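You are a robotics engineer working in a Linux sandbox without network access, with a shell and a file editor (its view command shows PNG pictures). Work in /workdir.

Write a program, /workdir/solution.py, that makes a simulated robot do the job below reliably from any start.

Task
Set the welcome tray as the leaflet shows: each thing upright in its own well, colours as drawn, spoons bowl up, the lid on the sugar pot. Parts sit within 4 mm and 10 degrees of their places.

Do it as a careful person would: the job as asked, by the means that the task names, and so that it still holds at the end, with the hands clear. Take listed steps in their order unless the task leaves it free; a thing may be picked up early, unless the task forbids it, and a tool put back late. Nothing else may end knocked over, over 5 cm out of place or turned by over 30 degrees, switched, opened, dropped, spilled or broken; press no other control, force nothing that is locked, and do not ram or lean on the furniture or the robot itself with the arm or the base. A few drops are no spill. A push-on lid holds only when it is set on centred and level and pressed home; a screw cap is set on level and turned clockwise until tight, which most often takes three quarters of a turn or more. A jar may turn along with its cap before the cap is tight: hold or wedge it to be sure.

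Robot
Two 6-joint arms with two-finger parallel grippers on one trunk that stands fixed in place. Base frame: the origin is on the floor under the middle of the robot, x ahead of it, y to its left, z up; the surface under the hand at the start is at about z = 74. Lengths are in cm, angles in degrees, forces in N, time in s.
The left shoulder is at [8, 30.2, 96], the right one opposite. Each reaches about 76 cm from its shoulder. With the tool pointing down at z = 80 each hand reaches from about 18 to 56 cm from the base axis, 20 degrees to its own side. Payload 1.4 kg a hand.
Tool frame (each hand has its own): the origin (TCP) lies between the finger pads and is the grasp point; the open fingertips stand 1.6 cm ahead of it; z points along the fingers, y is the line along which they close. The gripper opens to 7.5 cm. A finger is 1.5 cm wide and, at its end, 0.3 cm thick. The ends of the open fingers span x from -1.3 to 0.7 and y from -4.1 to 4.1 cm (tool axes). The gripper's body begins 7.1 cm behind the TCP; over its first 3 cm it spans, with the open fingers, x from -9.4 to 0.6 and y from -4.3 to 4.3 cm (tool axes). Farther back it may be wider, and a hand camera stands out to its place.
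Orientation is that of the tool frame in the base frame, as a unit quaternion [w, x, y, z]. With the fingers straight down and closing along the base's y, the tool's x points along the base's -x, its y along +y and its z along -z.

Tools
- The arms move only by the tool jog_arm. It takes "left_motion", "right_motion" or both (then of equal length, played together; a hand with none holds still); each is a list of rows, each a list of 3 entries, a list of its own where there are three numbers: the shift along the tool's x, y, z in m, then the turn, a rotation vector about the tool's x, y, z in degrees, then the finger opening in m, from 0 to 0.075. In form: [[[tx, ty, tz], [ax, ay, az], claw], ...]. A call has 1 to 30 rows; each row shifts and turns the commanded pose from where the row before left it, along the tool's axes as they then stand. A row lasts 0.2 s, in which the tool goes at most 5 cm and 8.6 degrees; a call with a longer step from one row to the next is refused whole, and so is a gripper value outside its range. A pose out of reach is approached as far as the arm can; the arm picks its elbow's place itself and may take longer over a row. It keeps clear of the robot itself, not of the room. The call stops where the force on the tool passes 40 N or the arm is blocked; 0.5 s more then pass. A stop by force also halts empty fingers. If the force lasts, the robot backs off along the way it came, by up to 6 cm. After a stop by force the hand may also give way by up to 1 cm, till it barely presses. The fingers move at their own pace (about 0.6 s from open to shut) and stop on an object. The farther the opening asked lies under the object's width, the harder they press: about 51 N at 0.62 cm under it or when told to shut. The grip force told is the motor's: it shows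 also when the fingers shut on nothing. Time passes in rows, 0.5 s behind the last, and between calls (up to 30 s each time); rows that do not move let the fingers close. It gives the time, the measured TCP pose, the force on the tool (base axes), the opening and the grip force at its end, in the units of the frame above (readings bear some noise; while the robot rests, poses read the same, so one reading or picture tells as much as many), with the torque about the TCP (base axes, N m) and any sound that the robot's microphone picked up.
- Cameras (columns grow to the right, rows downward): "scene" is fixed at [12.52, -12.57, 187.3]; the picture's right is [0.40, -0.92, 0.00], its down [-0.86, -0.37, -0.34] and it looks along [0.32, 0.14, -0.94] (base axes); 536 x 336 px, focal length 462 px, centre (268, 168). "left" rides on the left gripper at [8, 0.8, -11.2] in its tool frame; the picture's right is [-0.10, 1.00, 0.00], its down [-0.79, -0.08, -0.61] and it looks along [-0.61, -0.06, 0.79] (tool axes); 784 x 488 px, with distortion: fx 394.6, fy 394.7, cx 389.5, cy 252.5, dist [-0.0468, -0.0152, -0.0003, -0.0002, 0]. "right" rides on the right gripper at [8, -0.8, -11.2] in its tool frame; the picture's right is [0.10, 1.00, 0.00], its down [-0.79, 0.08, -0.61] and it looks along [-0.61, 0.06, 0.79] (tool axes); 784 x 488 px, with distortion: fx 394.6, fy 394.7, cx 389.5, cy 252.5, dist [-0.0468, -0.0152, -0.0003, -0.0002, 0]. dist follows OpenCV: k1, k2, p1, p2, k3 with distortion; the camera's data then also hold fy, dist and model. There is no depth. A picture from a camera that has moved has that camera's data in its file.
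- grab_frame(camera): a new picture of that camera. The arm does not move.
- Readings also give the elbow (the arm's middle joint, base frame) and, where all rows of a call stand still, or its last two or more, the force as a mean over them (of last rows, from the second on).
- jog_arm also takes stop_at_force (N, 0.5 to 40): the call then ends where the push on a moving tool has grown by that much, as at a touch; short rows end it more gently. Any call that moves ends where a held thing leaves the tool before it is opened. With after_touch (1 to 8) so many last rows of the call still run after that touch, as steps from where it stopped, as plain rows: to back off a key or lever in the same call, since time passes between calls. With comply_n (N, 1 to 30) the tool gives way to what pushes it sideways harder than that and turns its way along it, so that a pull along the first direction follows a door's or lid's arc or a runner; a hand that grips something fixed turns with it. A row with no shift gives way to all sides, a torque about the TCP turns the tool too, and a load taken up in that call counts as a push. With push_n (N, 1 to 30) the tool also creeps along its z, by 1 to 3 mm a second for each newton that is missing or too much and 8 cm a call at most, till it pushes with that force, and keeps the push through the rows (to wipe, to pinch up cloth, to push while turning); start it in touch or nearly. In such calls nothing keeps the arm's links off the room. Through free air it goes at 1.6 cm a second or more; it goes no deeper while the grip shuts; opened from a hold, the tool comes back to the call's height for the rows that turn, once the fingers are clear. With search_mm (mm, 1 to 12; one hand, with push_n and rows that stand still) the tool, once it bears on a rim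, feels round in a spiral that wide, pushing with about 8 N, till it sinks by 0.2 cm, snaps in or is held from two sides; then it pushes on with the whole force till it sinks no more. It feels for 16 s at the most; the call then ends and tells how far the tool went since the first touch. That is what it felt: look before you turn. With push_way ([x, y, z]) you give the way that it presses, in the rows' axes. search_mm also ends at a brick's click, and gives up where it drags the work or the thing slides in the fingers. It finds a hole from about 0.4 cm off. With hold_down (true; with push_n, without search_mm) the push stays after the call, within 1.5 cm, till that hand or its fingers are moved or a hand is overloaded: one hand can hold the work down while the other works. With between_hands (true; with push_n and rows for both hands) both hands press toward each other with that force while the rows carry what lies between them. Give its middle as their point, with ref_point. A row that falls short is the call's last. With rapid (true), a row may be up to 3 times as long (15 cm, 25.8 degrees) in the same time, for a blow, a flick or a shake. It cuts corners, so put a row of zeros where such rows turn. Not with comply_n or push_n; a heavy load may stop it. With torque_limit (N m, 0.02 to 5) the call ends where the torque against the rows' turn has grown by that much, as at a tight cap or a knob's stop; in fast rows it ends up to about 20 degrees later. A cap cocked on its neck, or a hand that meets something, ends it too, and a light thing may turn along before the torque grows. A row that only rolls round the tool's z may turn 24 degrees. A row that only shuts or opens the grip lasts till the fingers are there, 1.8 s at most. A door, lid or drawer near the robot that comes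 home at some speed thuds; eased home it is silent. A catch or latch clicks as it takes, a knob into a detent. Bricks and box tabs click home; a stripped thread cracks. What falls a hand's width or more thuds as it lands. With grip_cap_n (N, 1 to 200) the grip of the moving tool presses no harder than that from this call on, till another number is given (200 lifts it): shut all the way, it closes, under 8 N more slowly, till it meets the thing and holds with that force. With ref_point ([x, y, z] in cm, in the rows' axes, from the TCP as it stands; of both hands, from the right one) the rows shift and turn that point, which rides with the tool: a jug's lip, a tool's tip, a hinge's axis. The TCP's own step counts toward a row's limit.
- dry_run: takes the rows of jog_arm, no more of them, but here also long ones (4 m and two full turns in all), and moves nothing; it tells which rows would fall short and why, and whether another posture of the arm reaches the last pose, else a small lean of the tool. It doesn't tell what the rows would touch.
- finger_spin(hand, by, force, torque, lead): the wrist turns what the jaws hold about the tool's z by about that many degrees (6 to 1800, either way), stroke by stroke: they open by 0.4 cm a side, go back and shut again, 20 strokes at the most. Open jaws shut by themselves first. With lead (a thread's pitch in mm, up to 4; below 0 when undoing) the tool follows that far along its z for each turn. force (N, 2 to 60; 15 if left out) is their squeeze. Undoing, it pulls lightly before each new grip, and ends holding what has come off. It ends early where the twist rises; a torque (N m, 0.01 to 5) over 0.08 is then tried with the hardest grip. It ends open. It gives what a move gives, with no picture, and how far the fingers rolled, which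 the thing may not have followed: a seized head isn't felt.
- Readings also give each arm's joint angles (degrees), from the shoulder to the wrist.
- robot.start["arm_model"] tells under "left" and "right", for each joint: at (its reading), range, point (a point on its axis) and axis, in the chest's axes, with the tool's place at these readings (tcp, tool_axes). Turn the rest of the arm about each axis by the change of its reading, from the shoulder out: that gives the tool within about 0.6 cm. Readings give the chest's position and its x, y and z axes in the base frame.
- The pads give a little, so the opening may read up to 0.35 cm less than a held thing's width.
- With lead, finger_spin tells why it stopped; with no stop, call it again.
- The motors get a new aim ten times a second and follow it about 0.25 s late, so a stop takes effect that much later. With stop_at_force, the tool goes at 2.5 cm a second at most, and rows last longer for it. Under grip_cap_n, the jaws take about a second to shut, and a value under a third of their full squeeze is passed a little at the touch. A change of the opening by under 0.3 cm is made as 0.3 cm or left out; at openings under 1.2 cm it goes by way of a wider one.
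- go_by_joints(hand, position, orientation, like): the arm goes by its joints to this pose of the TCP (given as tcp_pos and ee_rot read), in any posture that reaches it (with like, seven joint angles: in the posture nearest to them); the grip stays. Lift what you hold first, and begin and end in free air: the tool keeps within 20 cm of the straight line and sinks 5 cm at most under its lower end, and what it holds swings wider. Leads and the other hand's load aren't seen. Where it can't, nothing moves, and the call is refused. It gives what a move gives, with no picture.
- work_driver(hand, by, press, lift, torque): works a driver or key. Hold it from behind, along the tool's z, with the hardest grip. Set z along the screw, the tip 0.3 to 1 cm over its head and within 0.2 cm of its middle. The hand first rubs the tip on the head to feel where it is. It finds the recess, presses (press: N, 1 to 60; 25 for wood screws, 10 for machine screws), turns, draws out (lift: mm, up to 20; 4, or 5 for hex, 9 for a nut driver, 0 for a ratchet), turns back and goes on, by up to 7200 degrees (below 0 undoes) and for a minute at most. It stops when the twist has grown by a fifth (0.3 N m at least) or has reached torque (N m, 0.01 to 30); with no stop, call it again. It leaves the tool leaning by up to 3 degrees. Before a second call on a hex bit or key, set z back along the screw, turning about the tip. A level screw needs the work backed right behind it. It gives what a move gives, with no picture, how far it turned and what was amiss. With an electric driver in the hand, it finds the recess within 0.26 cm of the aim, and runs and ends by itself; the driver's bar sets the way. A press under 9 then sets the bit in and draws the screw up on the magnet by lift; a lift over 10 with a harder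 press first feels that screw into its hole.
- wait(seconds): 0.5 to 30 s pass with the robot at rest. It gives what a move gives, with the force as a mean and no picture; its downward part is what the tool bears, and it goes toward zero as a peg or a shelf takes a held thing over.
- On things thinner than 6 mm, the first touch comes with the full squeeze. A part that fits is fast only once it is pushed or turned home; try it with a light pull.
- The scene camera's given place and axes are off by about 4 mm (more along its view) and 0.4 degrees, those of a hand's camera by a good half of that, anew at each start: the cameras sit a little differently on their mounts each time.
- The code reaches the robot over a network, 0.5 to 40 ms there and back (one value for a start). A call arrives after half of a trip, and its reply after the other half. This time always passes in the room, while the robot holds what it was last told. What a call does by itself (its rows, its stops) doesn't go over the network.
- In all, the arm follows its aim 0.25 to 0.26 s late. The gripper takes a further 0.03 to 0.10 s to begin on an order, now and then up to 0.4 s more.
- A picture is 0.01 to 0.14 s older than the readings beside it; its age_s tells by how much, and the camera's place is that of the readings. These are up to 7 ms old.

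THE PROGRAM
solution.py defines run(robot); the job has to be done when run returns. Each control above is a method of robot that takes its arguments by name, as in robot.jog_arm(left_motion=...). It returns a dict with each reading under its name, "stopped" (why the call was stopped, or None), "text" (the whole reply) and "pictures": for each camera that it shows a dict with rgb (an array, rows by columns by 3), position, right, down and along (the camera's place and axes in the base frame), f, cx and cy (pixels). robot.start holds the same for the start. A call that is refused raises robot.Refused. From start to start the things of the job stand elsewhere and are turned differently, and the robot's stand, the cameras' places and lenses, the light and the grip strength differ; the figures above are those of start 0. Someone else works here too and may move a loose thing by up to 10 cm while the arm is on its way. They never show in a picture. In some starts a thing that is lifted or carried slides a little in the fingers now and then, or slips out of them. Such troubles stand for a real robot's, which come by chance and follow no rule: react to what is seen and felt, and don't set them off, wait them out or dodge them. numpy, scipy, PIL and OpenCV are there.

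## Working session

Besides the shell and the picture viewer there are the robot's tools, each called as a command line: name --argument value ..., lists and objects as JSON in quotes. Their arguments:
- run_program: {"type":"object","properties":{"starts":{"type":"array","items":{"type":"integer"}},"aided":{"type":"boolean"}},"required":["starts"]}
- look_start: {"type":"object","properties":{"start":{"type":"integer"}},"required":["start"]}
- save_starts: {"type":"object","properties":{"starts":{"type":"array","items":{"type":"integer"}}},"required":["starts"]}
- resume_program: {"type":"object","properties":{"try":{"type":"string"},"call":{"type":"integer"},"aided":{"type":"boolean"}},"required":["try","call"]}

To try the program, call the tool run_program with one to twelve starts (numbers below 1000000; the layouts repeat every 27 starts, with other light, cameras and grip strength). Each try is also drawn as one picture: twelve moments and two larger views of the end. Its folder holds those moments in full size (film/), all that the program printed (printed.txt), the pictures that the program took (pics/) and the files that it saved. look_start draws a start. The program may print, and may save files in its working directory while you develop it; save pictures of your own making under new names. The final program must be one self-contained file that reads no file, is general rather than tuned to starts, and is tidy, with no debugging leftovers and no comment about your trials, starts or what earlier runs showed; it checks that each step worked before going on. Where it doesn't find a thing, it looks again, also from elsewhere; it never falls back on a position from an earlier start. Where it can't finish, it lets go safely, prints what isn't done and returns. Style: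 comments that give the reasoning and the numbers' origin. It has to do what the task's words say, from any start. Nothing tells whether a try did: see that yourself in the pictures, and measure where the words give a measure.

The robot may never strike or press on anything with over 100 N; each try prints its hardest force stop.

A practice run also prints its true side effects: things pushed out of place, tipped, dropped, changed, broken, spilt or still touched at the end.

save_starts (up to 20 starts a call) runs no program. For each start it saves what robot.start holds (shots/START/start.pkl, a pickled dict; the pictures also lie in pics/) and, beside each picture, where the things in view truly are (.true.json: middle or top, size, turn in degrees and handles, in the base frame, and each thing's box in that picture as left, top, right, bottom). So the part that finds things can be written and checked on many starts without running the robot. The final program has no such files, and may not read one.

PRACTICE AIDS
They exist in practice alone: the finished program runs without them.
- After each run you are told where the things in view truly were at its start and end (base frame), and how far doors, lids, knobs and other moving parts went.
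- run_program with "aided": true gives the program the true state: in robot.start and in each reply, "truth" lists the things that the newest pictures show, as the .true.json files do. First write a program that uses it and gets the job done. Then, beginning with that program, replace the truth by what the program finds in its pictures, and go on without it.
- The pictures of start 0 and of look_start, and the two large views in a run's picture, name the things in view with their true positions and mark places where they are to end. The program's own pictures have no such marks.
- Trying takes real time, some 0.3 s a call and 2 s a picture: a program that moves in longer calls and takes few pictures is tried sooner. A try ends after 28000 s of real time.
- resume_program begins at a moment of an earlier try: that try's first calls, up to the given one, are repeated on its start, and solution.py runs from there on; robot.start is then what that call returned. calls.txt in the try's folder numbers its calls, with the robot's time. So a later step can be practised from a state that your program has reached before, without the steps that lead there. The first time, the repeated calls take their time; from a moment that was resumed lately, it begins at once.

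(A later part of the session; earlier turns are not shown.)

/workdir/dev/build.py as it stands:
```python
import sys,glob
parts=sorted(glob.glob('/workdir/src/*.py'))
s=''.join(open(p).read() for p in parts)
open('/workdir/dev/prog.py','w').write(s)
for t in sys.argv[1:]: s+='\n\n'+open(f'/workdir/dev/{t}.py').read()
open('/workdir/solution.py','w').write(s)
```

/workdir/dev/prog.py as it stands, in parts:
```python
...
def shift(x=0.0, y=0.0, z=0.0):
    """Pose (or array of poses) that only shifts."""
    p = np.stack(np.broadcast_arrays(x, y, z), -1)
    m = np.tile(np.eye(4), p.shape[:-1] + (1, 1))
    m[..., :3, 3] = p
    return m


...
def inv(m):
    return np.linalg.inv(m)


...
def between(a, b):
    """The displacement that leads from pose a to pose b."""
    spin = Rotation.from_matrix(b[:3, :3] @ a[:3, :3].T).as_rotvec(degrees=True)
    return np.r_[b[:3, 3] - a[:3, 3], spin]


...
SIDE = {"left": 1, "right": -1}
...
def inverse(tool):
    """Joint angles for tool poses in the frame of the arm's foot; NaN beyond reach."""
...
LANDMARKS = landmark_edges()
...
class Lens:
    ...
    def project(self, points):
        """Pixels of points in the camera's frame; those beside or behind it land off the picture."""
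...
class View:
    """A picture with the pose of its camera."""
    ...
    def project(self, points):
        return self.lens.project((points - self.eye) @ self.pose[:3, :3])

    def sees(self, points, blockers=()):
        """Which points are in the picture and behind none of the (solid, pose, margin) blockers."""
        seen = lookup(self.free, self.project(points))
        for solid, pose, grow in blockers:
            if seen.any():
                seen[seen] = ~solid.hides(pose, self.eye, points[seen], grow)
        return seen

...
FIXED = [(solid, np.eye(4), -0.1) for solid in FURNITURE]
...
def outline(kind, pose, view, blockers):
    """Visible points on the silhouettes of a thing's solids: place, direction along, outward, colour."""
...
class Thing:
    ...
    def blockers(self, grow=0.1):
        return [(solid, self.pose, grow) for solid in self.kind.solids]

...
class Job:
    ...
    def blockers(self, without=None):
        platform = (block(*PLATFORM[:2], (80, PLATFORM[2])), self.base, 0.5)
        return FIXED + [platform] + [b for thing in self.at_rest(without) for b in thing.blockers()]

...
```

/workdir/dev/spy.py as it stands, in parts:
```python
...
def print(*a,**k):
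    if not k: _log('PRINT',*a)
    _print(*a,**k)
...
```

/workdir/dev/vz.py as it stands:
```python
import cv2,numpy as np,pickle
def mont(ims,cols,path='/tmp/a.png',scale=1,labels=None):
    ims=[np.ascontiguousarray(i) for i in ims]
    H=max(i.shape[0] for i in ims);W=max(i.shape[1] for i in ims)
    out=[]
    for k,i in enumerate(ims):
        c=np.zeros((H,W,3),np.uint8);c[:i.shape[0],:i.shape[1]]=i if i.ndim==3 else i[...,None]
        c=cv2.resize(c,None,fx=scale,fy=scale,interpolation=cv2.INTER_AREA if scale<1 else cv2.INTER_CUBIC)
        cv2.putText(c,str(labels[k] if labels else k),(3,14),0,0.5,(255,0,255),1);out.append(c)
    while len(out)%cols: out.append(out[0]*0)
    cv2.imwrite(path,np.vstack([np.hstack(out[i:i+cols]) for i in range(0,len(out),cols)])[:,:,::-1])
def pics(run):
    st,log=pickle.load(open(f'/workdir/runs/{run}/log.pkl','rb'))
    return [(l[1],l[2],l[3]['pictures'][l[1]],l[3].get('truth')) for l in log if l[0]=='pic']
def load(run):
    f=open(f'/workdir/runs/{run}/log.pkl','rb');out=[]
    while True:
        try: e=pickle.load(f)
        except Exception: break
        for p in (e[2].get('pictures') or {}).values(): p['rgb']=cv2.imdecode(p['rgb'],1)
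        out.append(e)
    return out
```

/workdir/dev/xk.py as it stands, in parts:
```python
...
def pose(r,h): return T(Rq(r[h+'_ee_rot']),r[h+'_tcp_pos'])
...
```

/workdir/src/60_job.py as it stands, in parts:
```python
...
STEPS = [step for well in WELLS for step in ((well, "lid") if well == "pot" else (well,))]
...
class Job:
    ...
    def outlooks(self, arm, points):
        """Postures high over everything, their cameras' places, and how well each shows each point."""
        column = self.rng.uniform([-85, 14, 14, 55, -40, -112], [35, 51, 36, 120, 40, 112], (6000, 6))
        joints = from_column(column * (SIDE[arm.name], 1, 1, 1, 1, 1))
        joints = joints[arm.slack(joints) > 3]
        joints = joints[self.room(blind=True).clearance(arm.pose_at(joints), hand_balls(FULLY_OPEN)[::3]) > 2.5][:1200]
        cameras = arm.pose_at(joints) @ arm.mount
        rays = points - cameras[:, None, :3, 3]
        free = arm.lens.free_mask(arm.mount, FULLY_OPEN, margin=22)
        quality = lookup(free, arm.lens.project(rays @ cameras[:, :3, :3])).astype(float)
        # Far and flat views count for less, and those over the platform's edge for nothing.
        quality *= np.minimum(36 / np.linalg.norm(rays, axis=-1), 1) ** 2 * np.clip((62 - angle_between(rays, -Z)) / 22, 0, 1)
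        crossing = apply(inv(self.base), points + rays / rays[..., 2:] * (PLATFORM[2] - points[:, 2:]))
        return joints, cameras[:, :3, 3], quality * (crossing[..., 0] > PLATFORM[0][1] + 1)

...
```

run_program --starts '[0]' --aided true

```text
start 0: the program crashed; ended at 4 s after 2 calls; force stops 0; side effects: none; picture: runs/014_start0/film.png
truly, at the start (base frame, cm): blue tea carton middle [56.5, 20.9, 78.4], turned -90.0 degrees; green tea carton middle [55.4, 39.9, 78.4], turned -62.0 degrees; yellow tea carton middle [57.5, 31.0, 78.4], turned 46.0 degrees; shortbread packet middle [50.0, 37.3, 79.0], turned 103.0 degrees; shortbread packet middle [37.7, 38.1, 79.0], turned -109.0 degrees; small milk bottle middle [49.1, 19.3, 79.8], turned 12.0 degrees; mini red jam jar middle [37.1, 30.8, 77.4], turned -89.0 degrees; mini orange jam jar middle [37.4, 21.0, 77.4], turned 172.0 degrees; mini purple jam jar middle [42.6, 31.9, 77.4], turned -2.0 degrees; gold coffee capsule middle [32.7, 39.7, 76.7], turned 13.0 degrees; teal coffee capsule middle [44.0, 38.2, 76.7], turned 156.0 degrees; gold coffee capsule middle [50.5, 29.0, 76.7], turned 73.0 degrees; teal coffee capsule middle [28.8, 25.6, 76.7], turned 153.0 degrees; blue rimmed cup middle [28.7, -0.2, 78.1], turned -80.0 degrees; coffee spoon middle [57.4, -25.2, 80.9], turned -90.0 degrees; blue rimmed cup middle [43.5, -42.6, 78.1], turned -129.0 degrees
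truly, at the end (base frame, cm): blue tea carton middle [56.5, 20.9, 78.4], turned -90.0 degrees; green tea carton middle [55.4, 39.9, 78.4], turned -62.0 degrees; yellow tea carton middle [57.5, 31.0, 78.4], turned 46.0 degrees; shortbread packet middle [50.0, 37.3, 79.0], turned 103.0 degrees; shortbread packet middle [37.7, 38.1, 79.0], turned -109.0 degrees; small milk bottle middle [49.1, 19.3, 79.8], turned 12.0 degrees; mini red jam jar middle [37.1, 30.8, 77.4], turned -89.0 degrees; mini orange jam jar middle [37.4, 21.0, 77.4], turned 172.0 degrees; mini purple jam jar middle [42.6, 31.9, 77.4], turned -2.0 degrees; gold coffee capsule middle [32.7, 39.7, 76.7], turned 13.0 degrees; teal coffee capsule middle [44.0, 38.2, 76.7], turned 156.0 degrees; gold coffee capsule middle [50.5, 29.0, 76.7], turned 73.0 degrees; teal coffee capsule middle [28.8, 25.6, 76.7], turned 153.0 degrees; blue rimmed cup middle [28.7, -0.2, 78.1], turned -80.0 degrees; coffee spoon middle [57.4, -25.2, 80.9], turned -90.0 degrees; blue rimmed cup middle [43.5, -42.6, 78.1], turned -129.0 degrees
Traceback (most recent call last):
  File "solution.py", line 2027, in run
    try: _run(_G.R)
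         ~~~~^^^^^^
  File "solution.py", line 1937, in run
    job.survey()
    ~~~~~~~~~~^^
  File "solution.py", line 1982, in g
    r=f(self,*a,**k)
  File "solution.py", line 1692, in survey
    new = self.calibrate(arm) + self.cover(arm, own, np.full(len(own), 2.0), 9)
          ~~~~~~~~~~~~~~^^^^^
  File "solution.py", line 1665, in calibrate
    k, view = self.look_from(arm, joints, shows ** 2 * apart)
              ~~~~~~~~~~~~~~^^^^^^^^^^^^^^^^^^^^^^^^^^^^^^^^^
  File "solution.py", line 1657, in look_from
    raise Trouble(f"the {arm.name} arm finds no way to look")
<run_path>.Trouble: the right arm finds no way to look
```

```bash
cd /workdir/runs; d=$(ls -d *_start0 | tail -1); cut -c1-170 $d/log.txt | head -150
```

```text
   2 Traceback (most recent call last):
  File "solution.py", line 2027, in run
    try: _run(_G.R)
         ~~~~^^^^^^
  File "solution.py", line 1937, in run
    job.survey()
    ~~~~~~~~~~^^
  File "solution.py", line 1982, in g
    r=f(self,*a,**k)
  File "solution.py", line 1692, in survey
    new = self.calibrate(arm) + self.cover(arm, own, np.full(len(own), 2.0), 9)
          ~~~~~~~~~~~~~~^^^^^
  File "solution.py", line 1665, in calibrate
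    k, view = self.look_from(arm, joints, shows ** 2 * apart)
              ~~~~~~~~~~~~~~^^^^^^^^^^^^^^^^^^^^^^^^^^^^^^^^^
  File "solution.py", line 1657, in look_from
    raise Trouble(f"the {arm.name} arm finds no way to look")
<run_path>.Trouble: the right arm finds no way to look
```

```bash
cd /workdir/dev; sed -i 's/hand_balls(FULLY_OPEN)\[::3\]) > 2.5\]/hand_balls(FULLY_OPEN)[::3]) > 1.9]/' ../src/60_job.py
cat > few.py <<'EOF'
_ff=Job.fulfil
Job.fulfil=lambda J,s:_ff(J,s) if STEPS.index(s)<3 else None
EOF
python build.py rec spy few
```

```text
(no output)
```

run_program --starts '[0]' --aided true

```text
start 0: the program ran to its end; ended at 399 s after 307 calls; force stops 0; side effects: none; picture: runs/015_start0/film.png
truly, at the start (base frame, cm): blue tea carton middle [56.5, 20.9, 78.4], turned -90.0 degrees; green tea carton middle [55.4, 39.9, 78.4], turned -62.0 degrees; yellow tea carton middle [57.5, 31.0, 78.4], turned 46.0 degrees; shortbread packet middle [50.0, 37.3, 79.0], turned 103.0 degrees; shortbread packet middle [37.7, 38.1, 79.0], turned -109.0 degrees; small milk bottle middle [49.1, 19.3, 79.8], turned 12.0 degrees; mini red jam jar middle [37.1, 30.8, 77.4], turned -89.0 degrees; mini orange jam jar middle [37.4, 21.0, 77.4], turned 172.0 degrees; mini purple jam jar middle [42.6, 31.9, 77.4], turned -2.0 degrees; gold coffee capsule middle [32.7, 39.7, 76.7], turned 13.0 degrees; teal coffee capsule middle [44.0, 38.2, 76.7], turned 156.0 degrees; gold coffee capsule middle [50.5, 29.0, 76.7], turned 73.0 degrees; teal coffee capsule middle [28.8, 25.6, 76.7], turned 153.0 degrees; blue rimmed cup middle [28.7, -0.2, 78.1], turned -80.0 degrees; coffee spoon middle [57.4, -25.2, 80.9], turned -90.0 degrees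; blue rimmed cup middle [43.5, -42.6, 78.1], turned -129.0 degrees
truly, at the end (base frame, cm): blue tea carton middle [54.2, 11.8, 79.0], turned -90.0 degrees; green tea carton middle [54.3, 5.9, 79.7], turned -90.0 degrees; yellow tea carton middle [54.2, 0.1, 79.0], turned 90.0 degrees; shortbread packet middle [50.0, 37.3, 79.0], turned 103.0 degrees; shortbread packet middle [37.7, 38.1, 79.0], turned -109.0 degrees; small milk bottle middle [49.1, 19.3, 79.8], turned 12.0 degrees; mini red jam jar middle [37.1, 30.8, 77.4], turned -89.0 degrees; mini orange jam jar middle [37.4, 21.0, 77.4], turned 172.0 degrees; mini purple jam jar middle [42.6, 31.9, 77.4], turned -2.0 degrees; gold coffee capsule middle [32.7, 39.7, 76.7], turned 13.0 degrees; teal coffee capsule middle [44.0, 38.2, 76.7], turned 156.0 degrees; gold coffee capsule middle [50.5, 29.0, 76.7], turned 73.0 degrees; teal coffee capsule middle [28.8, 25.6, 76.7], turned 153.0 degrees; blue rimmed cup middle [28.7, -0.2, 78.1], turned -80.0 degrees; coffee spoon middle [57.4, -25.2, 80.9], turned -90.0 degrees; blue rimmed cup middle [43.5, -42.6, 78.1], turned -129.0 degrees
not done: ['shortbread 1', 'shortbread 2', 'milk', 'card', 'red jam', 'orange jam', 'purple jam', 'pot', 'lid', 'spoon 1', 'spoon 2', 'gold capsule 1', 'teal capsule 1', 'gold capsule 2', 'teal capsule 2', 'cup 1', 'cup 2']
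```

```bash
cd /workdir/runs; d=$(ls -d *_start0 | tail -1); cut -c1-170 $d/log.txt | head -150
```

```text
   5   pic 1 right 540/0.96 d0.55,0.97
   8   pic 2 right 405/0.90 d0.43,0.17
  11   pic 3 right 526/0.94 d0.26,0.36
  15   pic 4 right 386/0.92 d0.21,0.46
  18   pic 5 right 266/0.84 d0.21,0.47
  21   pic 6 right 212/0.90 d0.02,0.12
  24   pic 7 right 24/0.28 d0.02,0.06 75/0.88 d0.51,0.36
  27   pic 8 right 599/0.91 d0.10,0.42
  30   pic 9 right 270/0.77 d0.15,0.48
  33   pic 10 right 12/0.26 d0.03,0.07 40/0.82 d0.15,0.50
  36   pic 11 right 301/0.85 d0.08,0.26
  39   pic 12 right 75/0.50 d0.07,0.20 117/0.77 d0.15,0.28
  42   pic 13 right 240/0.71 d0.06,0.12
  42 mount [ 0.2   0.12 -0.31] [-0.04 -0.02  0.11 -1.1  -0.14  0.83  0.    0.03  0.08  0.13  0.13 -0.   -0.06 -0.03 -0.02  0.03  0.05 -0.01 -0.25  0.31 -0.02 -0.24 -0.48 
  47   pic 14 left 599/0.94 d0.95,4.06
  50   pic 15 left 467/0.91 d0.64,0.61
  53   pic 16 left 488/0.93 d0.40,1.05
  56   pic 17 left 467/0.95 d0.11,0.26
  59   pic 18 left 319/0.73 d0.20,0.30
  62   pic 19 left 230/0.71 d0.11,0.21
  65   pic 20 left 283/0.88 d0.09,0.25
  68   pic 21 left 455/0.85 d0.02,0.07
  71   pic 22 left 20/0.38 d0.05,0.10 23/0.44 d0.17,0.42
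  74   pic 23 left 207/0.84 d0.08,0.04
  77   pic 24 left 376/0.88 d0.05,0.17
  80   pic 25 left 6/0.20 d0.05,0.09 15/0.50 d0.12,0.16
  83   pic 26 left 340/0.83 d0.03,0.11
  83 mount [ 0.18 -0.27 -0.16] [-0.25 -0.19  0.11  3.39  1.45  1.49 -0.    0.05  0.03  0.28  0.16  0.   -0.08 -0.03  0.   -0.02 -0.04 -0.01  1.45  0.08 -0.29 -0.26 -0.37 
  83  found spoon [  9.27 -22.75  80.95] c0.00 s0.00 err[ 0.02 -0.02  0.05] tilt 0/1
  83  found spoon [  9.27 -27.55  80.95] c0.00 s0.00 err[ 0.02 -4.82  0.05] tilt 0/1
  83  found card [  9.07 -36.75  80.85] c0.00 s0.00 
  83  found shortbread [-10.47  40.63  79.01] c0.86 s0.94 err[-0.02  0.06  0.01] tilt 0/0
  83  found teal capsule [-19.36  28.11  76.69] c0.80 s0.91 err[-0.01  0.04 -0.01] tilt 0/0
  83  found blue tea [ 8.34 23.4  78.39] c0.75 s0.99 err[-0.01  0.03 -0.01] tilt 0/0
  83  found shortbread [ 1.84 39.83 79.  ] c0.85 s0.81 err[-0.01  0.06  0.  ] tilt 0/0
  83  found red jam [-11.07  33.31  77.38] c0.83 s0.77 err[-0.02  0.04 -0.02] tilt 0/0
  83  found milk [ 0.95 21.8  79.8 ] c0.66 s0.97 err[-0.    0.03  0.  ] tilt 0/0
  83  found gold capsule [-15.49  42.15  76.72] c0.69 s0.91 err[-0.04 -0.02  0.02] tilt 3/0
  83  found orange jam [-10.76  23.53  77.37] c0.75 s0.85 err[-0.01  0.06 -0.03] tilt 0/0
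  83  found teal capsule [-4.22 40.68 76.7 ] c0.70 s0.90 err[-0.07  0.01  0.  ] tilt 0/0
  83  found gold capsule [ 2.31 31.48 76.71] c0.64 s0.97 err[-0.04  0.01  0.01] tilt 0/0
  83  found green tea [ 7.23 42.46 78.41] c0.58 s0.85 err[-0.02  0.09  0.01] tilt 0/0
  83  found yellow tea [ 9.39 33.6  78.39] c0.58 s0.81 err[ 0.04  0.13 -0.01] tilt 0/0
  83  found cup [ -4.05 -39.3   78.12] c0.64 s0.71 err[-0.07  0.02  0.02] tilt 0/0
  83  found cup [-19.65   3.31  78.16] c0.53 s0.78 err[-0.01  0.01  0.06] tilt 0/0
  83  found purple jam [-5.59 34.39 77.42] c0.61 s0.67 err[-0.04  0.02  0.02] tilt 0/0
  83  found lid [-16.67 -25.98  76.57] c0.51 s0.76 
  83  found pot [-17.86 -18.29  77.21] c0.19 s0.71 
  83 ===== blue tea cpu 39
  85 PICK blue tea left [ 8.34 23.4  78.39] lean 24 w4.6 site [0.  0.  4.6] [-11.  45.  -7.  29.   4.  -9.]
  88   pic 27 left 124/0.89 d0.08,0.11
  88   confirm blue tea True c0.69 s0.98 d0.06  err[ 0.05  0.04 -0.02] tilt 0/0
  88   confirm yellow tea True c0.64 s1.00 d0.04  err[ 0.03  0.09 -0.02] tilt 0/0
  91   pic 28 left 100/0.90 d0.03,0.03
  91   confirm blue tea True c0.69 s1.00 d0.03  err[ 0.05  0.05 -0.06] tilt 0/0
  91   confirm yellow tea True c0.64 s1.00 d0.03  err[ 0.04  0.12 -0.03] tilt 0/0
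  92    glide [-0.04  0.11 -0.8 ] miss [-0.08  0.08 -0.1 ] 0.2
  93    glide [ 0.08 -0.08 -2.5 ] miss [-0.07 -0.02  0.12] 0.2
  94    glide [ 0.07  0.02 -0.92] miss [-0.01  0.01 -0.09] 0.2
  95   shut 4.49 12.8
  96    glide [0. 0. 3.] miss [-0.23  0.05 -0.45] 0.7
  97   pic 29 left 78/0.80 d0.02,0.03
  97   load s0.85 w4.49 dh [-0.03 -0.03  0.04  0.12  0.33 -0.03] foot [ 8.17 23.4  77.71] err[ 0.17 -0.06 -0.09] tilt 1/1
  99  PUT [ 6.05 14.2  75.9 ] 1.5 lean 24 [-23.  46. -10.  32.   9. -21.]
 100   pic 30 left 166/0.90 d0.04,0.06
 100   load s1.00 w4.49 dh [-0.09  0.02  0.09 -0.09  1.48 -0.2 ] foot [ 6.11 14.42 79.49] err[ 0.26 -0.03 -0.11] tilt 2/0
 101    glide [-0.21 -0.24 -1.31] miss [-0.18  0.08 -0.26] 0.7
 102    glide [ 0.18 -0.08 -0.24] miss [ 0.03 -0.02  0.07] 0.1
 103   pic 31 left 165/0.89 d0.05,0.09
 103   load s1.00 w4.49 dh [-0.02  0.    0.03 -0.49  0.5  -0.11] foot [ 6.1  14.16 77.77] err[ 0.28  0.07 -0.13] tilt 1/2
 104    glide [-0.09  0.07 -0.88] miss [ 0.09 -0.   -0.17] 0.4
 105   pic 32 left 166/0.89 d0.06,0.09
 105   load s1.00 w4.49 dh [-0.02 -0.    0.01  0.08 -0.94  0.01] foot [ 6.27 14.12 76.76] err[ 0.34  0.06 -0.14] tilt 1/3
 106    glide [ 0.    0.   -1.01] miss [ 0.01 -0.03  0.08] 0.2
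 107    glide [ 0.   0.  -0.3] miss [0.02 0.02 0.16] 0.1
 107  DOWN [ 0.26 -0.1  -0.21]
 110    glide [0.   0.03 3.  ] miss [-0.15  0.08 -0.48] 0.4
 112   pic 33 left 168/0.89 d0.04,0.08
 112   confirm blue tea True c0.45 s0.96 d0.06 [ 6.16 14.13 78.89] err[ 0.11  0.06 -0.11] tilt 1/0
 112 ===== green tea cpu 40
 114 PICK green tea left [ 7.23 42.46 78.41] lean 24 w2.2 site [0.  0.  4.6] [ 16.  55. -27.  59. -23.  83.]
 117   pic 34 left 159/0.82 d0.03,0.05
 117   confirm green tea True c0.77 s0.96 d0.06  err[ 0.    0.14 -0.  ] tilt 0/0
 117   confirm shortbread True c0.77 s0.90 d0.04  err[ 0.03  0.05 -0.01] tilt 0/0
 117   confirm teal capsule None c0.19 s0.38 d0.00  err[-0.07  0.01  0.  ] tilt 0/0
 117   confirm yellow tea True c0.74 s0.76 d0.13  err[ 0.   -0.   -0.01] tilt 0/0
 120   pic 35 left 90/0.76 d0.02,0.04
 120   confirm green tea True c0.86 s0.92 d0.13  err[ 0.04  0.02 -0.03] tilt 0/0
 120   confirm shortbread True c0.79 s0.94 d0.04  err[ 0.01  0.01 -0.01] tilt 0/0
 120   confirm teal capsule True c0.58 s0.83 d0.35  err[0.08 0.27 0.17] tilt 4/0
 120   confirm yellow tea True c0.67 s0.98 d0.04  err[-0.02  0.03 -0.01] tilt 0/0
 121    glide [ 0.18  0.03 -0.27] miss [0.   0.15 0.08] 0.1
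 122    glide [-0.   -0.15 -2.68] miss [0.01 0.03 0.02] 0.3
 123    glide [-0.01 -0.03 -0.82] miss [-0.04  0.02 -0.05] 0.1
 124   shut 2.14 11.3
 125    glide [0. 0. 3.] miss [-0.11 -0.03 -0.3 ] 0.3
 126   pic 36 left 72/0.69 d0.02,0.04
 126   load s0.92 w2.14 dh [-0.1   0.02  0.12 -0.36 -0.67 -0.22] foot [ 7.29 42.2  77.83] err[ 0.14 -0.14 -0.07] tilt 1/0
 128  PUT [ 6.05  8.4  75.9 ] 1.5 lean 23 [-24.  61. -39.  59. -21.  64.]
 129   pic 37 left 115/0.34 d0.03,0.06 311/0.92 d0.24,0.36
 129   load s0.96 w2.14 dh [-0.05  0.    0.05 -0.17 -0.36  0.01] foot [ 5.62  8.46 78.86] err[ 0.02 -0.23 -0.14] tilt 1/1
 130    glide [ 0.36 -0.04 -0.66] miss [ 0.05  0.02 -0.2 ] 0.3
 131    glide [-0.05 -0.02 -0.3 ] miss [ 0.18 -0.09  0.25] 0.6
 132   pic 38 left 245/0.74 d0.06,0.10
 132   load s0.98 w2.14 dh [-0.02 -0.01  0.03  0.22 -0.29 -0.09] foot [ 6.22  8.2  78.01] err[-0.05 -0.24 -0.29] tilt 1/1
 133    glide [-0.14  0.16 -0.3 ] miss [-0.19  0.21 -0.11] 0.7
 134   pic 39 left 248/0.77 d0.05,0.07
 134   load s0.98 w2.14 dh [-0.    0.    0.01 -0.05 -0.05  0.04] foot [ 5.76  8.59 77.57] err[-0.07 -0.19 -0.23] tilt 1/1
 135    glide [ 0.25 -0.17  0.13] miss [ 0.1   0.09 -0.27] 0.2
 136   pic 40 left 274/0.88 d0.02,0.05
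 136   load s0.98 w2.14 dh [-0.01  0.    0.   -0.08 -0.21  0.13] foot [ 6.15  8.48 77.43] err[-0.02 -0.29 -0.17] tilt 0/1
 137    glide [-0.07 -0.08 -0.53] miss [0.05 0.15 0.18] 0.2
 138   pic 41 left 248/0.80 d0.03,0.05
 138   load s0.86 w2.14 dh [ 0.01 -0.    0.    0.06 -0.01 -0.  ] foot [ 6.06  8.48 77.07] err[ 0.01 -0.18 -0.33] tilt 0/1
 139    glide [ 0.    0.   -1.32] miss [ 0.09 -0.12  1.17] 0.5
 139  DOWN [ 0.13 -0.06  1.02]
 142    glide [-0.03  0.    3.  ] miss [ 0.12 -0.04  0.55] 0.9
 144   pic 42 left 388/0.87 d0.14,0.12
 144   confirm green tea True c0.56 s0.46 d0.24 [ 6.2   8.3  79.89] err[0.15 0.53 0.29] tilt 2/22
 144 ===== yellow tea cpu 42
 146 PICK yellow tea left [ 9.33 33.5  78.39] lean 24 w4.6 site [-0.2   0.    5.86] [  4.  48. -15.  41. -16.  43.]
 149   pic 43 left 263/0.90 d0.03,0.11
 149   confirm yellow tea True c0.72 s0.86 d0.08  err[ 0.04 -0.02 -0.02] tilt 0/0
 149   confirm gold capsule True c0.69 s0.91 d0.04  err[-0.03  0.04 -0.  ] tilt 0/0
 152   pic 44 left 153/0.82 d0.02,0.03
 152   confirm yellow tea True c0.73 s0.88 d0.04  err[ 0.06  0.01 -0.04] tilt 0/0
 152   confirm gold capsule True c0.85 s0.88 d0.04  err[ 0.01  0.04 -0.02] tilt 0/0
 153    glide [-0.05  0.08 -0.86] miss [-0.06  0.01 -0.01] 0.3
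 154    glide [ 0.06 -0.01 -1.34] miss [-0.17  0.03 -0.23] 0.3
 155    glide [ 0.17 -0.03 -0.57] miss [-0.12  0.15 -0.27] 0.5
 156    glide [ 0.12 -0.15  0.27] miss [ 0.04 -0.04 -0.13] 0.1
 157   shut 4.49 11.7
 158    glide [0. 0. 3.] miss [-0.09 -0.06 -0.21] 0.2
 159   pic 45 left 147/0.79 d0.02,0.06
 159   load s0.96 w4.49 dh [-0.12 -0.02  0.15  0.44 -0.41  0.01] foot [ 9.45 33.27 77.87] err[ 0.2  -0.17 -0.13] tilt 1/0
 161  PUT [-16.6  -6.4  75.2] 0 lean 24 [-58.  35.   7.  25.  -0.   2.]
 162   pic 46 left 207/0.75 d0.09,0.15
 162   load s1.00 w4.49 dh [-0.02  0.01  0.06 -0.3   0.9  -0.14] foot [-16.38  -6.5   77.54] err[ 0.07 -0.21 -0.16] tilt 1/1
 163    glide [-0.22  0.19 -1.55] miss [-0.08  0.12 -0.36] 0.4
 164    glide [ 0.08 -0.12 -0.14] miss [-0.08  0.15 -0.13] 0.3
 165    glide [ 0.    0.   -0.32] miss [ 0.08 -0.08  0.01] 0.2
 166    glide [ 0.   0.  -0.3] miss [ 0.   -0.01  0.27] 0.0
 166  DOWN [ 0.01  0.08 -0.17]
 169    glide [-0.01 -0.01  3.  ] miss [-0.04  0.   -0.4 ] 0.8
 171   pic 47 left 249/0.79 d0.04,0.05
 171   confirm yellow tea True c0.88 s1.00 d0.24  err[ 0.04 -0.03 -0.03] tilt 0/0
 175 PICK yellow tea right [-16.71  -6.16  78.37] lean 36 w2.2 site [0.  0.  4.6] [ 42.  11.  54. -10.  -7.  10.]
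 178   pic 48 right 447/0.83 d0.11,0.21
 178   confirm yellow tea True c0.83 s1.00 d0.08  err[ 0.02  0.05 -0.01] tilt 0/0
 178   confirm cup True c0.41 s0.58 d0.09  err[-0.03  0.04 -0.02] tilt 0/0
```

```bash
cd /workdir/dev; cat > l4.py <<'EOF'
from prog import *
import vz,sys
np.set_printoptions(precision=2,suppress=True,linewidth=220)
def trace(run):
    L=vz.load(run);st=L[0][2];out=[]
    def rd(r,n):
        w,x,y,z=r[n+'_ee_rot'];m=shift(*r[n+'_tcp_pos']);m[:3,:3]=Rotation.from_quat([x,y,z,w]).as_matrix();return m
    cmd={n:rd(st,n) for n in SIDE};k=0
    for name,kw,r in L[1:]:
        if name=='note':continue
        k+=1
        if name!='jog_arm':continue
        for n in SIDE:
            if n+'_motion' in kw:
                for t,a,c in kw[n+'_motion']:
                    m=shift(*np.array(t)*100);m[:3,:3]=Rotation.from_rotvec(a,degrees=True).as_matrix();cmd[n]=cmd[n]@m
                F=inv(shift(6,30*SIDE[n],96))
                out.append(dict(k=k,n=n,rows=len(kw[n+'_motion']),aim=inverse(F@cmd[n]),read=inverse(F@rd(r,n)),ja=np.array(r[n+'_joint angles']),cart=between(cmd[n],rd(r,n)),f=r[n+'_contact_force'],t=r['t']))
    return out
if __name__=='__main__':
    T=trace(sys.argv[1]);a,b=int(sys.argv[2]),int(sys.argv[3])
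    for p,e in zip(T,T[1:]):
        if a<=e['k']<=b: print(e['k'],e['rows'],'daim',e['aim']-p['aim'],'lag',e['aim']-e['read'],'dja',np.delete(e['ja']-p['ja'],2),'c',e['cart'][:3],e['f'])
EOF
python l4.py 015_start0 118 142
```

```text
119 5 daim [ 0.06 -0.44  8.16 -9.85  0.39 -5.74] lag [ 0.18  0.03 -0.38  0.22  0.05 -0.01] dja [-0.1  0.1  7.3 -9.3  0.3  5.5] c [-0.05 -0.19 -0.15] [2.9, 0.3, 0.2]
121 3 daim [-0.06  0.11  0.99 -1.43  0.1  -0.89] lag [-0.02  0.02  0.37 -0.34  0.22 -0.29] dja [-0.1  0.1  0.4 -0.9 -0.1  0.5] c [ 0.07 -0.02  0.19] [1.1, 0.5, 0.8]
122 6 daim [-0.18  1.51  3.68 -5.16  0.09 -0.23] lag [-0.05  0.37 -0.03  0.06  0.36 -0.3 ] dja [ 0.2  1.2  4.  -5.5  0.   0.4] c [ 0.13 -0.02  0.32] [-0.2, 0.1, 0.6]
123 4 daim [-0.07  0.79  0.42 -0.98  0.11  0.03] lag [-0.04  0.32 -0.05  0.06  0.28 -0.21] dja [ 0.1  0.8  0.4 -1.   0.3  0. ] c [ 0.11 -0.02  0.26] [-6.7, -1.8, 1.5]
124 4 daim [0. 0. 0. 0. 0. 0.] lag [-0.06  0.26 -0.23  0.49  0.16  0.33] dja [-0.1  0.1  0.1 -0.2  0.   0.4] c [0.13 0.03 0.14] [1.3, 0.9, 1.8]
125 7 daim [-0.02 -2.55 -3.53  5.34  0.   -0.09] lag [-0.08 -0.5  -0.6   0.62  0.25  0.18] dja [ 0.1 -1.8 -3.2  5.1  0.   0. ] c [-0.15 -0.05 -0.67] [-0.4, 0.1, -2.1]
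128 16 daim [-39.33   8.25 -17.63   5.78   1.73 -11.23] lag [ 0.06 -1.56  1.31 -0.95  0.2   0.25] dja [ 39.4   9.3 -19.3   7.2   1.8  11.3] c [-0.2  -0.05 -0.79] [12.8, -4.1, 0.6]
130 5 daim [ 0.08  0.39  1.44 -2.27  0.26  0.23] lag [ 0.13 -0.43 -0.12  0.27  0.14  0.37] dja [ 0.  -0.7  2.8 -3.4  0.3  0. ] c [-0.13 -0.14 -0.43] [1.9, -0.9, 0.1]
131 3 daim [-0.02  0.47  0.12 -0.58 -0.25  0.1 ] lag [ 0.19  0.   -0.08  0.19 -0.11  0.46] dja [ 0.1  0.   0.  -0.5  0.   0. ] c [-0.06 -0.15 -0.03] [2.5, -0.4, 0.3]
133 4 daim [0.02 0.14 0.89 0.04 0.7  0.21] lag [ 0.05 -0.1   0.44 -0.56  0.33  0.04] dja [-0.1  0.1  0.6  0.6  0.3 -0.7] c [-0.12 -0.11  0.11] [-1.7, 0.2, -0.4]
135 3 daim [-0.12  0.13 -0.49 -0.34  0.02 -0.52] lag [ 0.03 -0.25  0.01 -0.01  0.04 -0.13] dja [ 0.   0.3  0.  -0.9  0.2  0.4] c [-0.06 -0.01 -0.22] [1.4, -0.2, -0.7]
137 6 daim [-0.13  0.42  1.14 -1.15 -0.15 -0.22] lag [-0.19  0.35  0.02 -0.21 -0.03 -0.1 ] dja [-0.1  0.   0.8 -0.7 -0.1  0.2] c [0.09 0.17 0.31] [-10.9, 3.5, -1.3]
139 7 daim [ 0.    0.53  2.47 -2.7  -0.    0.  ] lag [ 0.04  1.22  1.5  -1.66 -0.02  0.24] dja [ 0.2 -0.4  1.1 -1.4 -0.1  0.2] c [ 0.25 -0.15  1.74] [2.3, -0.4, 5.0]
140 6 daim [ 0.04 -1.77 -1.29  1.55  0.11 -0.1 ] lag [ 0.08 -0.06  0.03  0.09  0.01  0.15] dja [ 0.  -0.4  0.1 -0.1  0.2  0.1] c [-0.01 -0.09 -0.04] [-2.4, 0.5, 0.2]
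141 2 daim [ 0.  0. -0.  0. -0.  0.] lag [-0.03 -0.22  0.53 -0.22  0.18  0.06] dja [ 0.   0.  -0.2  0.1 -0.1  0. ] c [ 0.08 -0.06  0.06] [-2.6, 1.5, -1.5]
142 7 daim [-0.02 -1.07 -6.35  6.65  0.   -0.02] lag [ 0.03  0.38 -0.97  0.89  0.03  0.13] dja [ 0.  -1.4 -5.4  6.   0.1  0. ] c [ 0.01 -0.05 -0.09] [-2.2, 0.2, -0.5]
```

```bash
cd /workdir/dev; cat > ov.py <<'EOF'
# ov.py RUN pic[:name[:radius]] ...   overlays of believed outlines
from prog import *
import vz,sys,glob
def rundir(r):
    return r if 'start' in r else sorted(glob.glob(f'/workdir/runs/*_start{r}'))[-1].split('/')[-1]
def frames(run):
    out={};pic=None
    for name,kw,r in vz.load(rundir(run)):
        if name=='grab_frame': pic=list(r['pictures'].values())[0];tr=r.get('truth');cam=kw['camera']
        if name=='note' and kw['kind']=='state':
            if kw['pose'] is not None: out[kw['pic']]=dict(view=View(pic,kw['pose']),truth=tr,cam=cam,pic=pic,first=kw['things'],extra=kw.get('extra'))
            if kw['pic'] in out: out[kw['pic']]['things']=kw['things']
    return out
def draw(f,name=None,R=None,n=480,marks=True):
    v=f['view'];T=[Thing(a,p) for a,p,_ in f['things']]
    if name:
        th=min([t for t in T if t.name.startswith(name)],key=lambda t:np.linalg.norm(t.centre-v.eye))
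        u=v.project(th.centre);R=(R or th.kind.size*1.3)*v.lens.focal[0]/((th.centre-v.eye)@v.pose[:3,2]);k=n/2/R;size=(n,n)
    else: u=np.array([392,244]);k=1;size=(784,488)
    o=np.array(size)/2
    im=cv2.warpAffine(v.rgb,np.array([[k,0,o[0]-k*u[0]],[0,k,o[1]-k*u[1]]]),size,flags=cv2.INTER_CUBIC)
    bl=[b for t in T for b in t.blockers(0)]
    if marks:
      for t in T:
        for p in (v.project(outline(t.kind,t.pose,v,FIXED+[b for o2 in T if o2 is not t for b in o2.blockers(0)])[0])-u)*k+o: cv2.circle(im,tuple(int(round(x)) for x in p),int(k>1.5),(255,0,255),-1)
      P=LANDMARKS[LANDMARKS[:,9]==0,:3];P=P[v.sees(P,bl)]
      for p in (v.project(P)-u)*k+o: cv2.circle(im,tuple(int(round(x)) for x in p),int(k>1.5),(0,255,255),-1)
    return im[::-1,::-1]
if __name__=='__main__':
    F=frames(sys.argv[1]);ims=[];lab=[]
    for a in sys.argv[2:]:
        p=a.lstrip('-').split(':');ims.append(draw(F[int(p[0])],p[1] if len(p)>1 else None,float(p[2]) if len(p)>2 else None,marks=a[0]!='-'));lab.append(a)
    vz.mont(ims,min(len(ims),3 if ims[0].shape[1]<500 else 2),labels=lab)
EOF
python ov.py 0 28:blue 31:blue 33:blue 35:green 40:green 42:green
```

```text
(no output)
```

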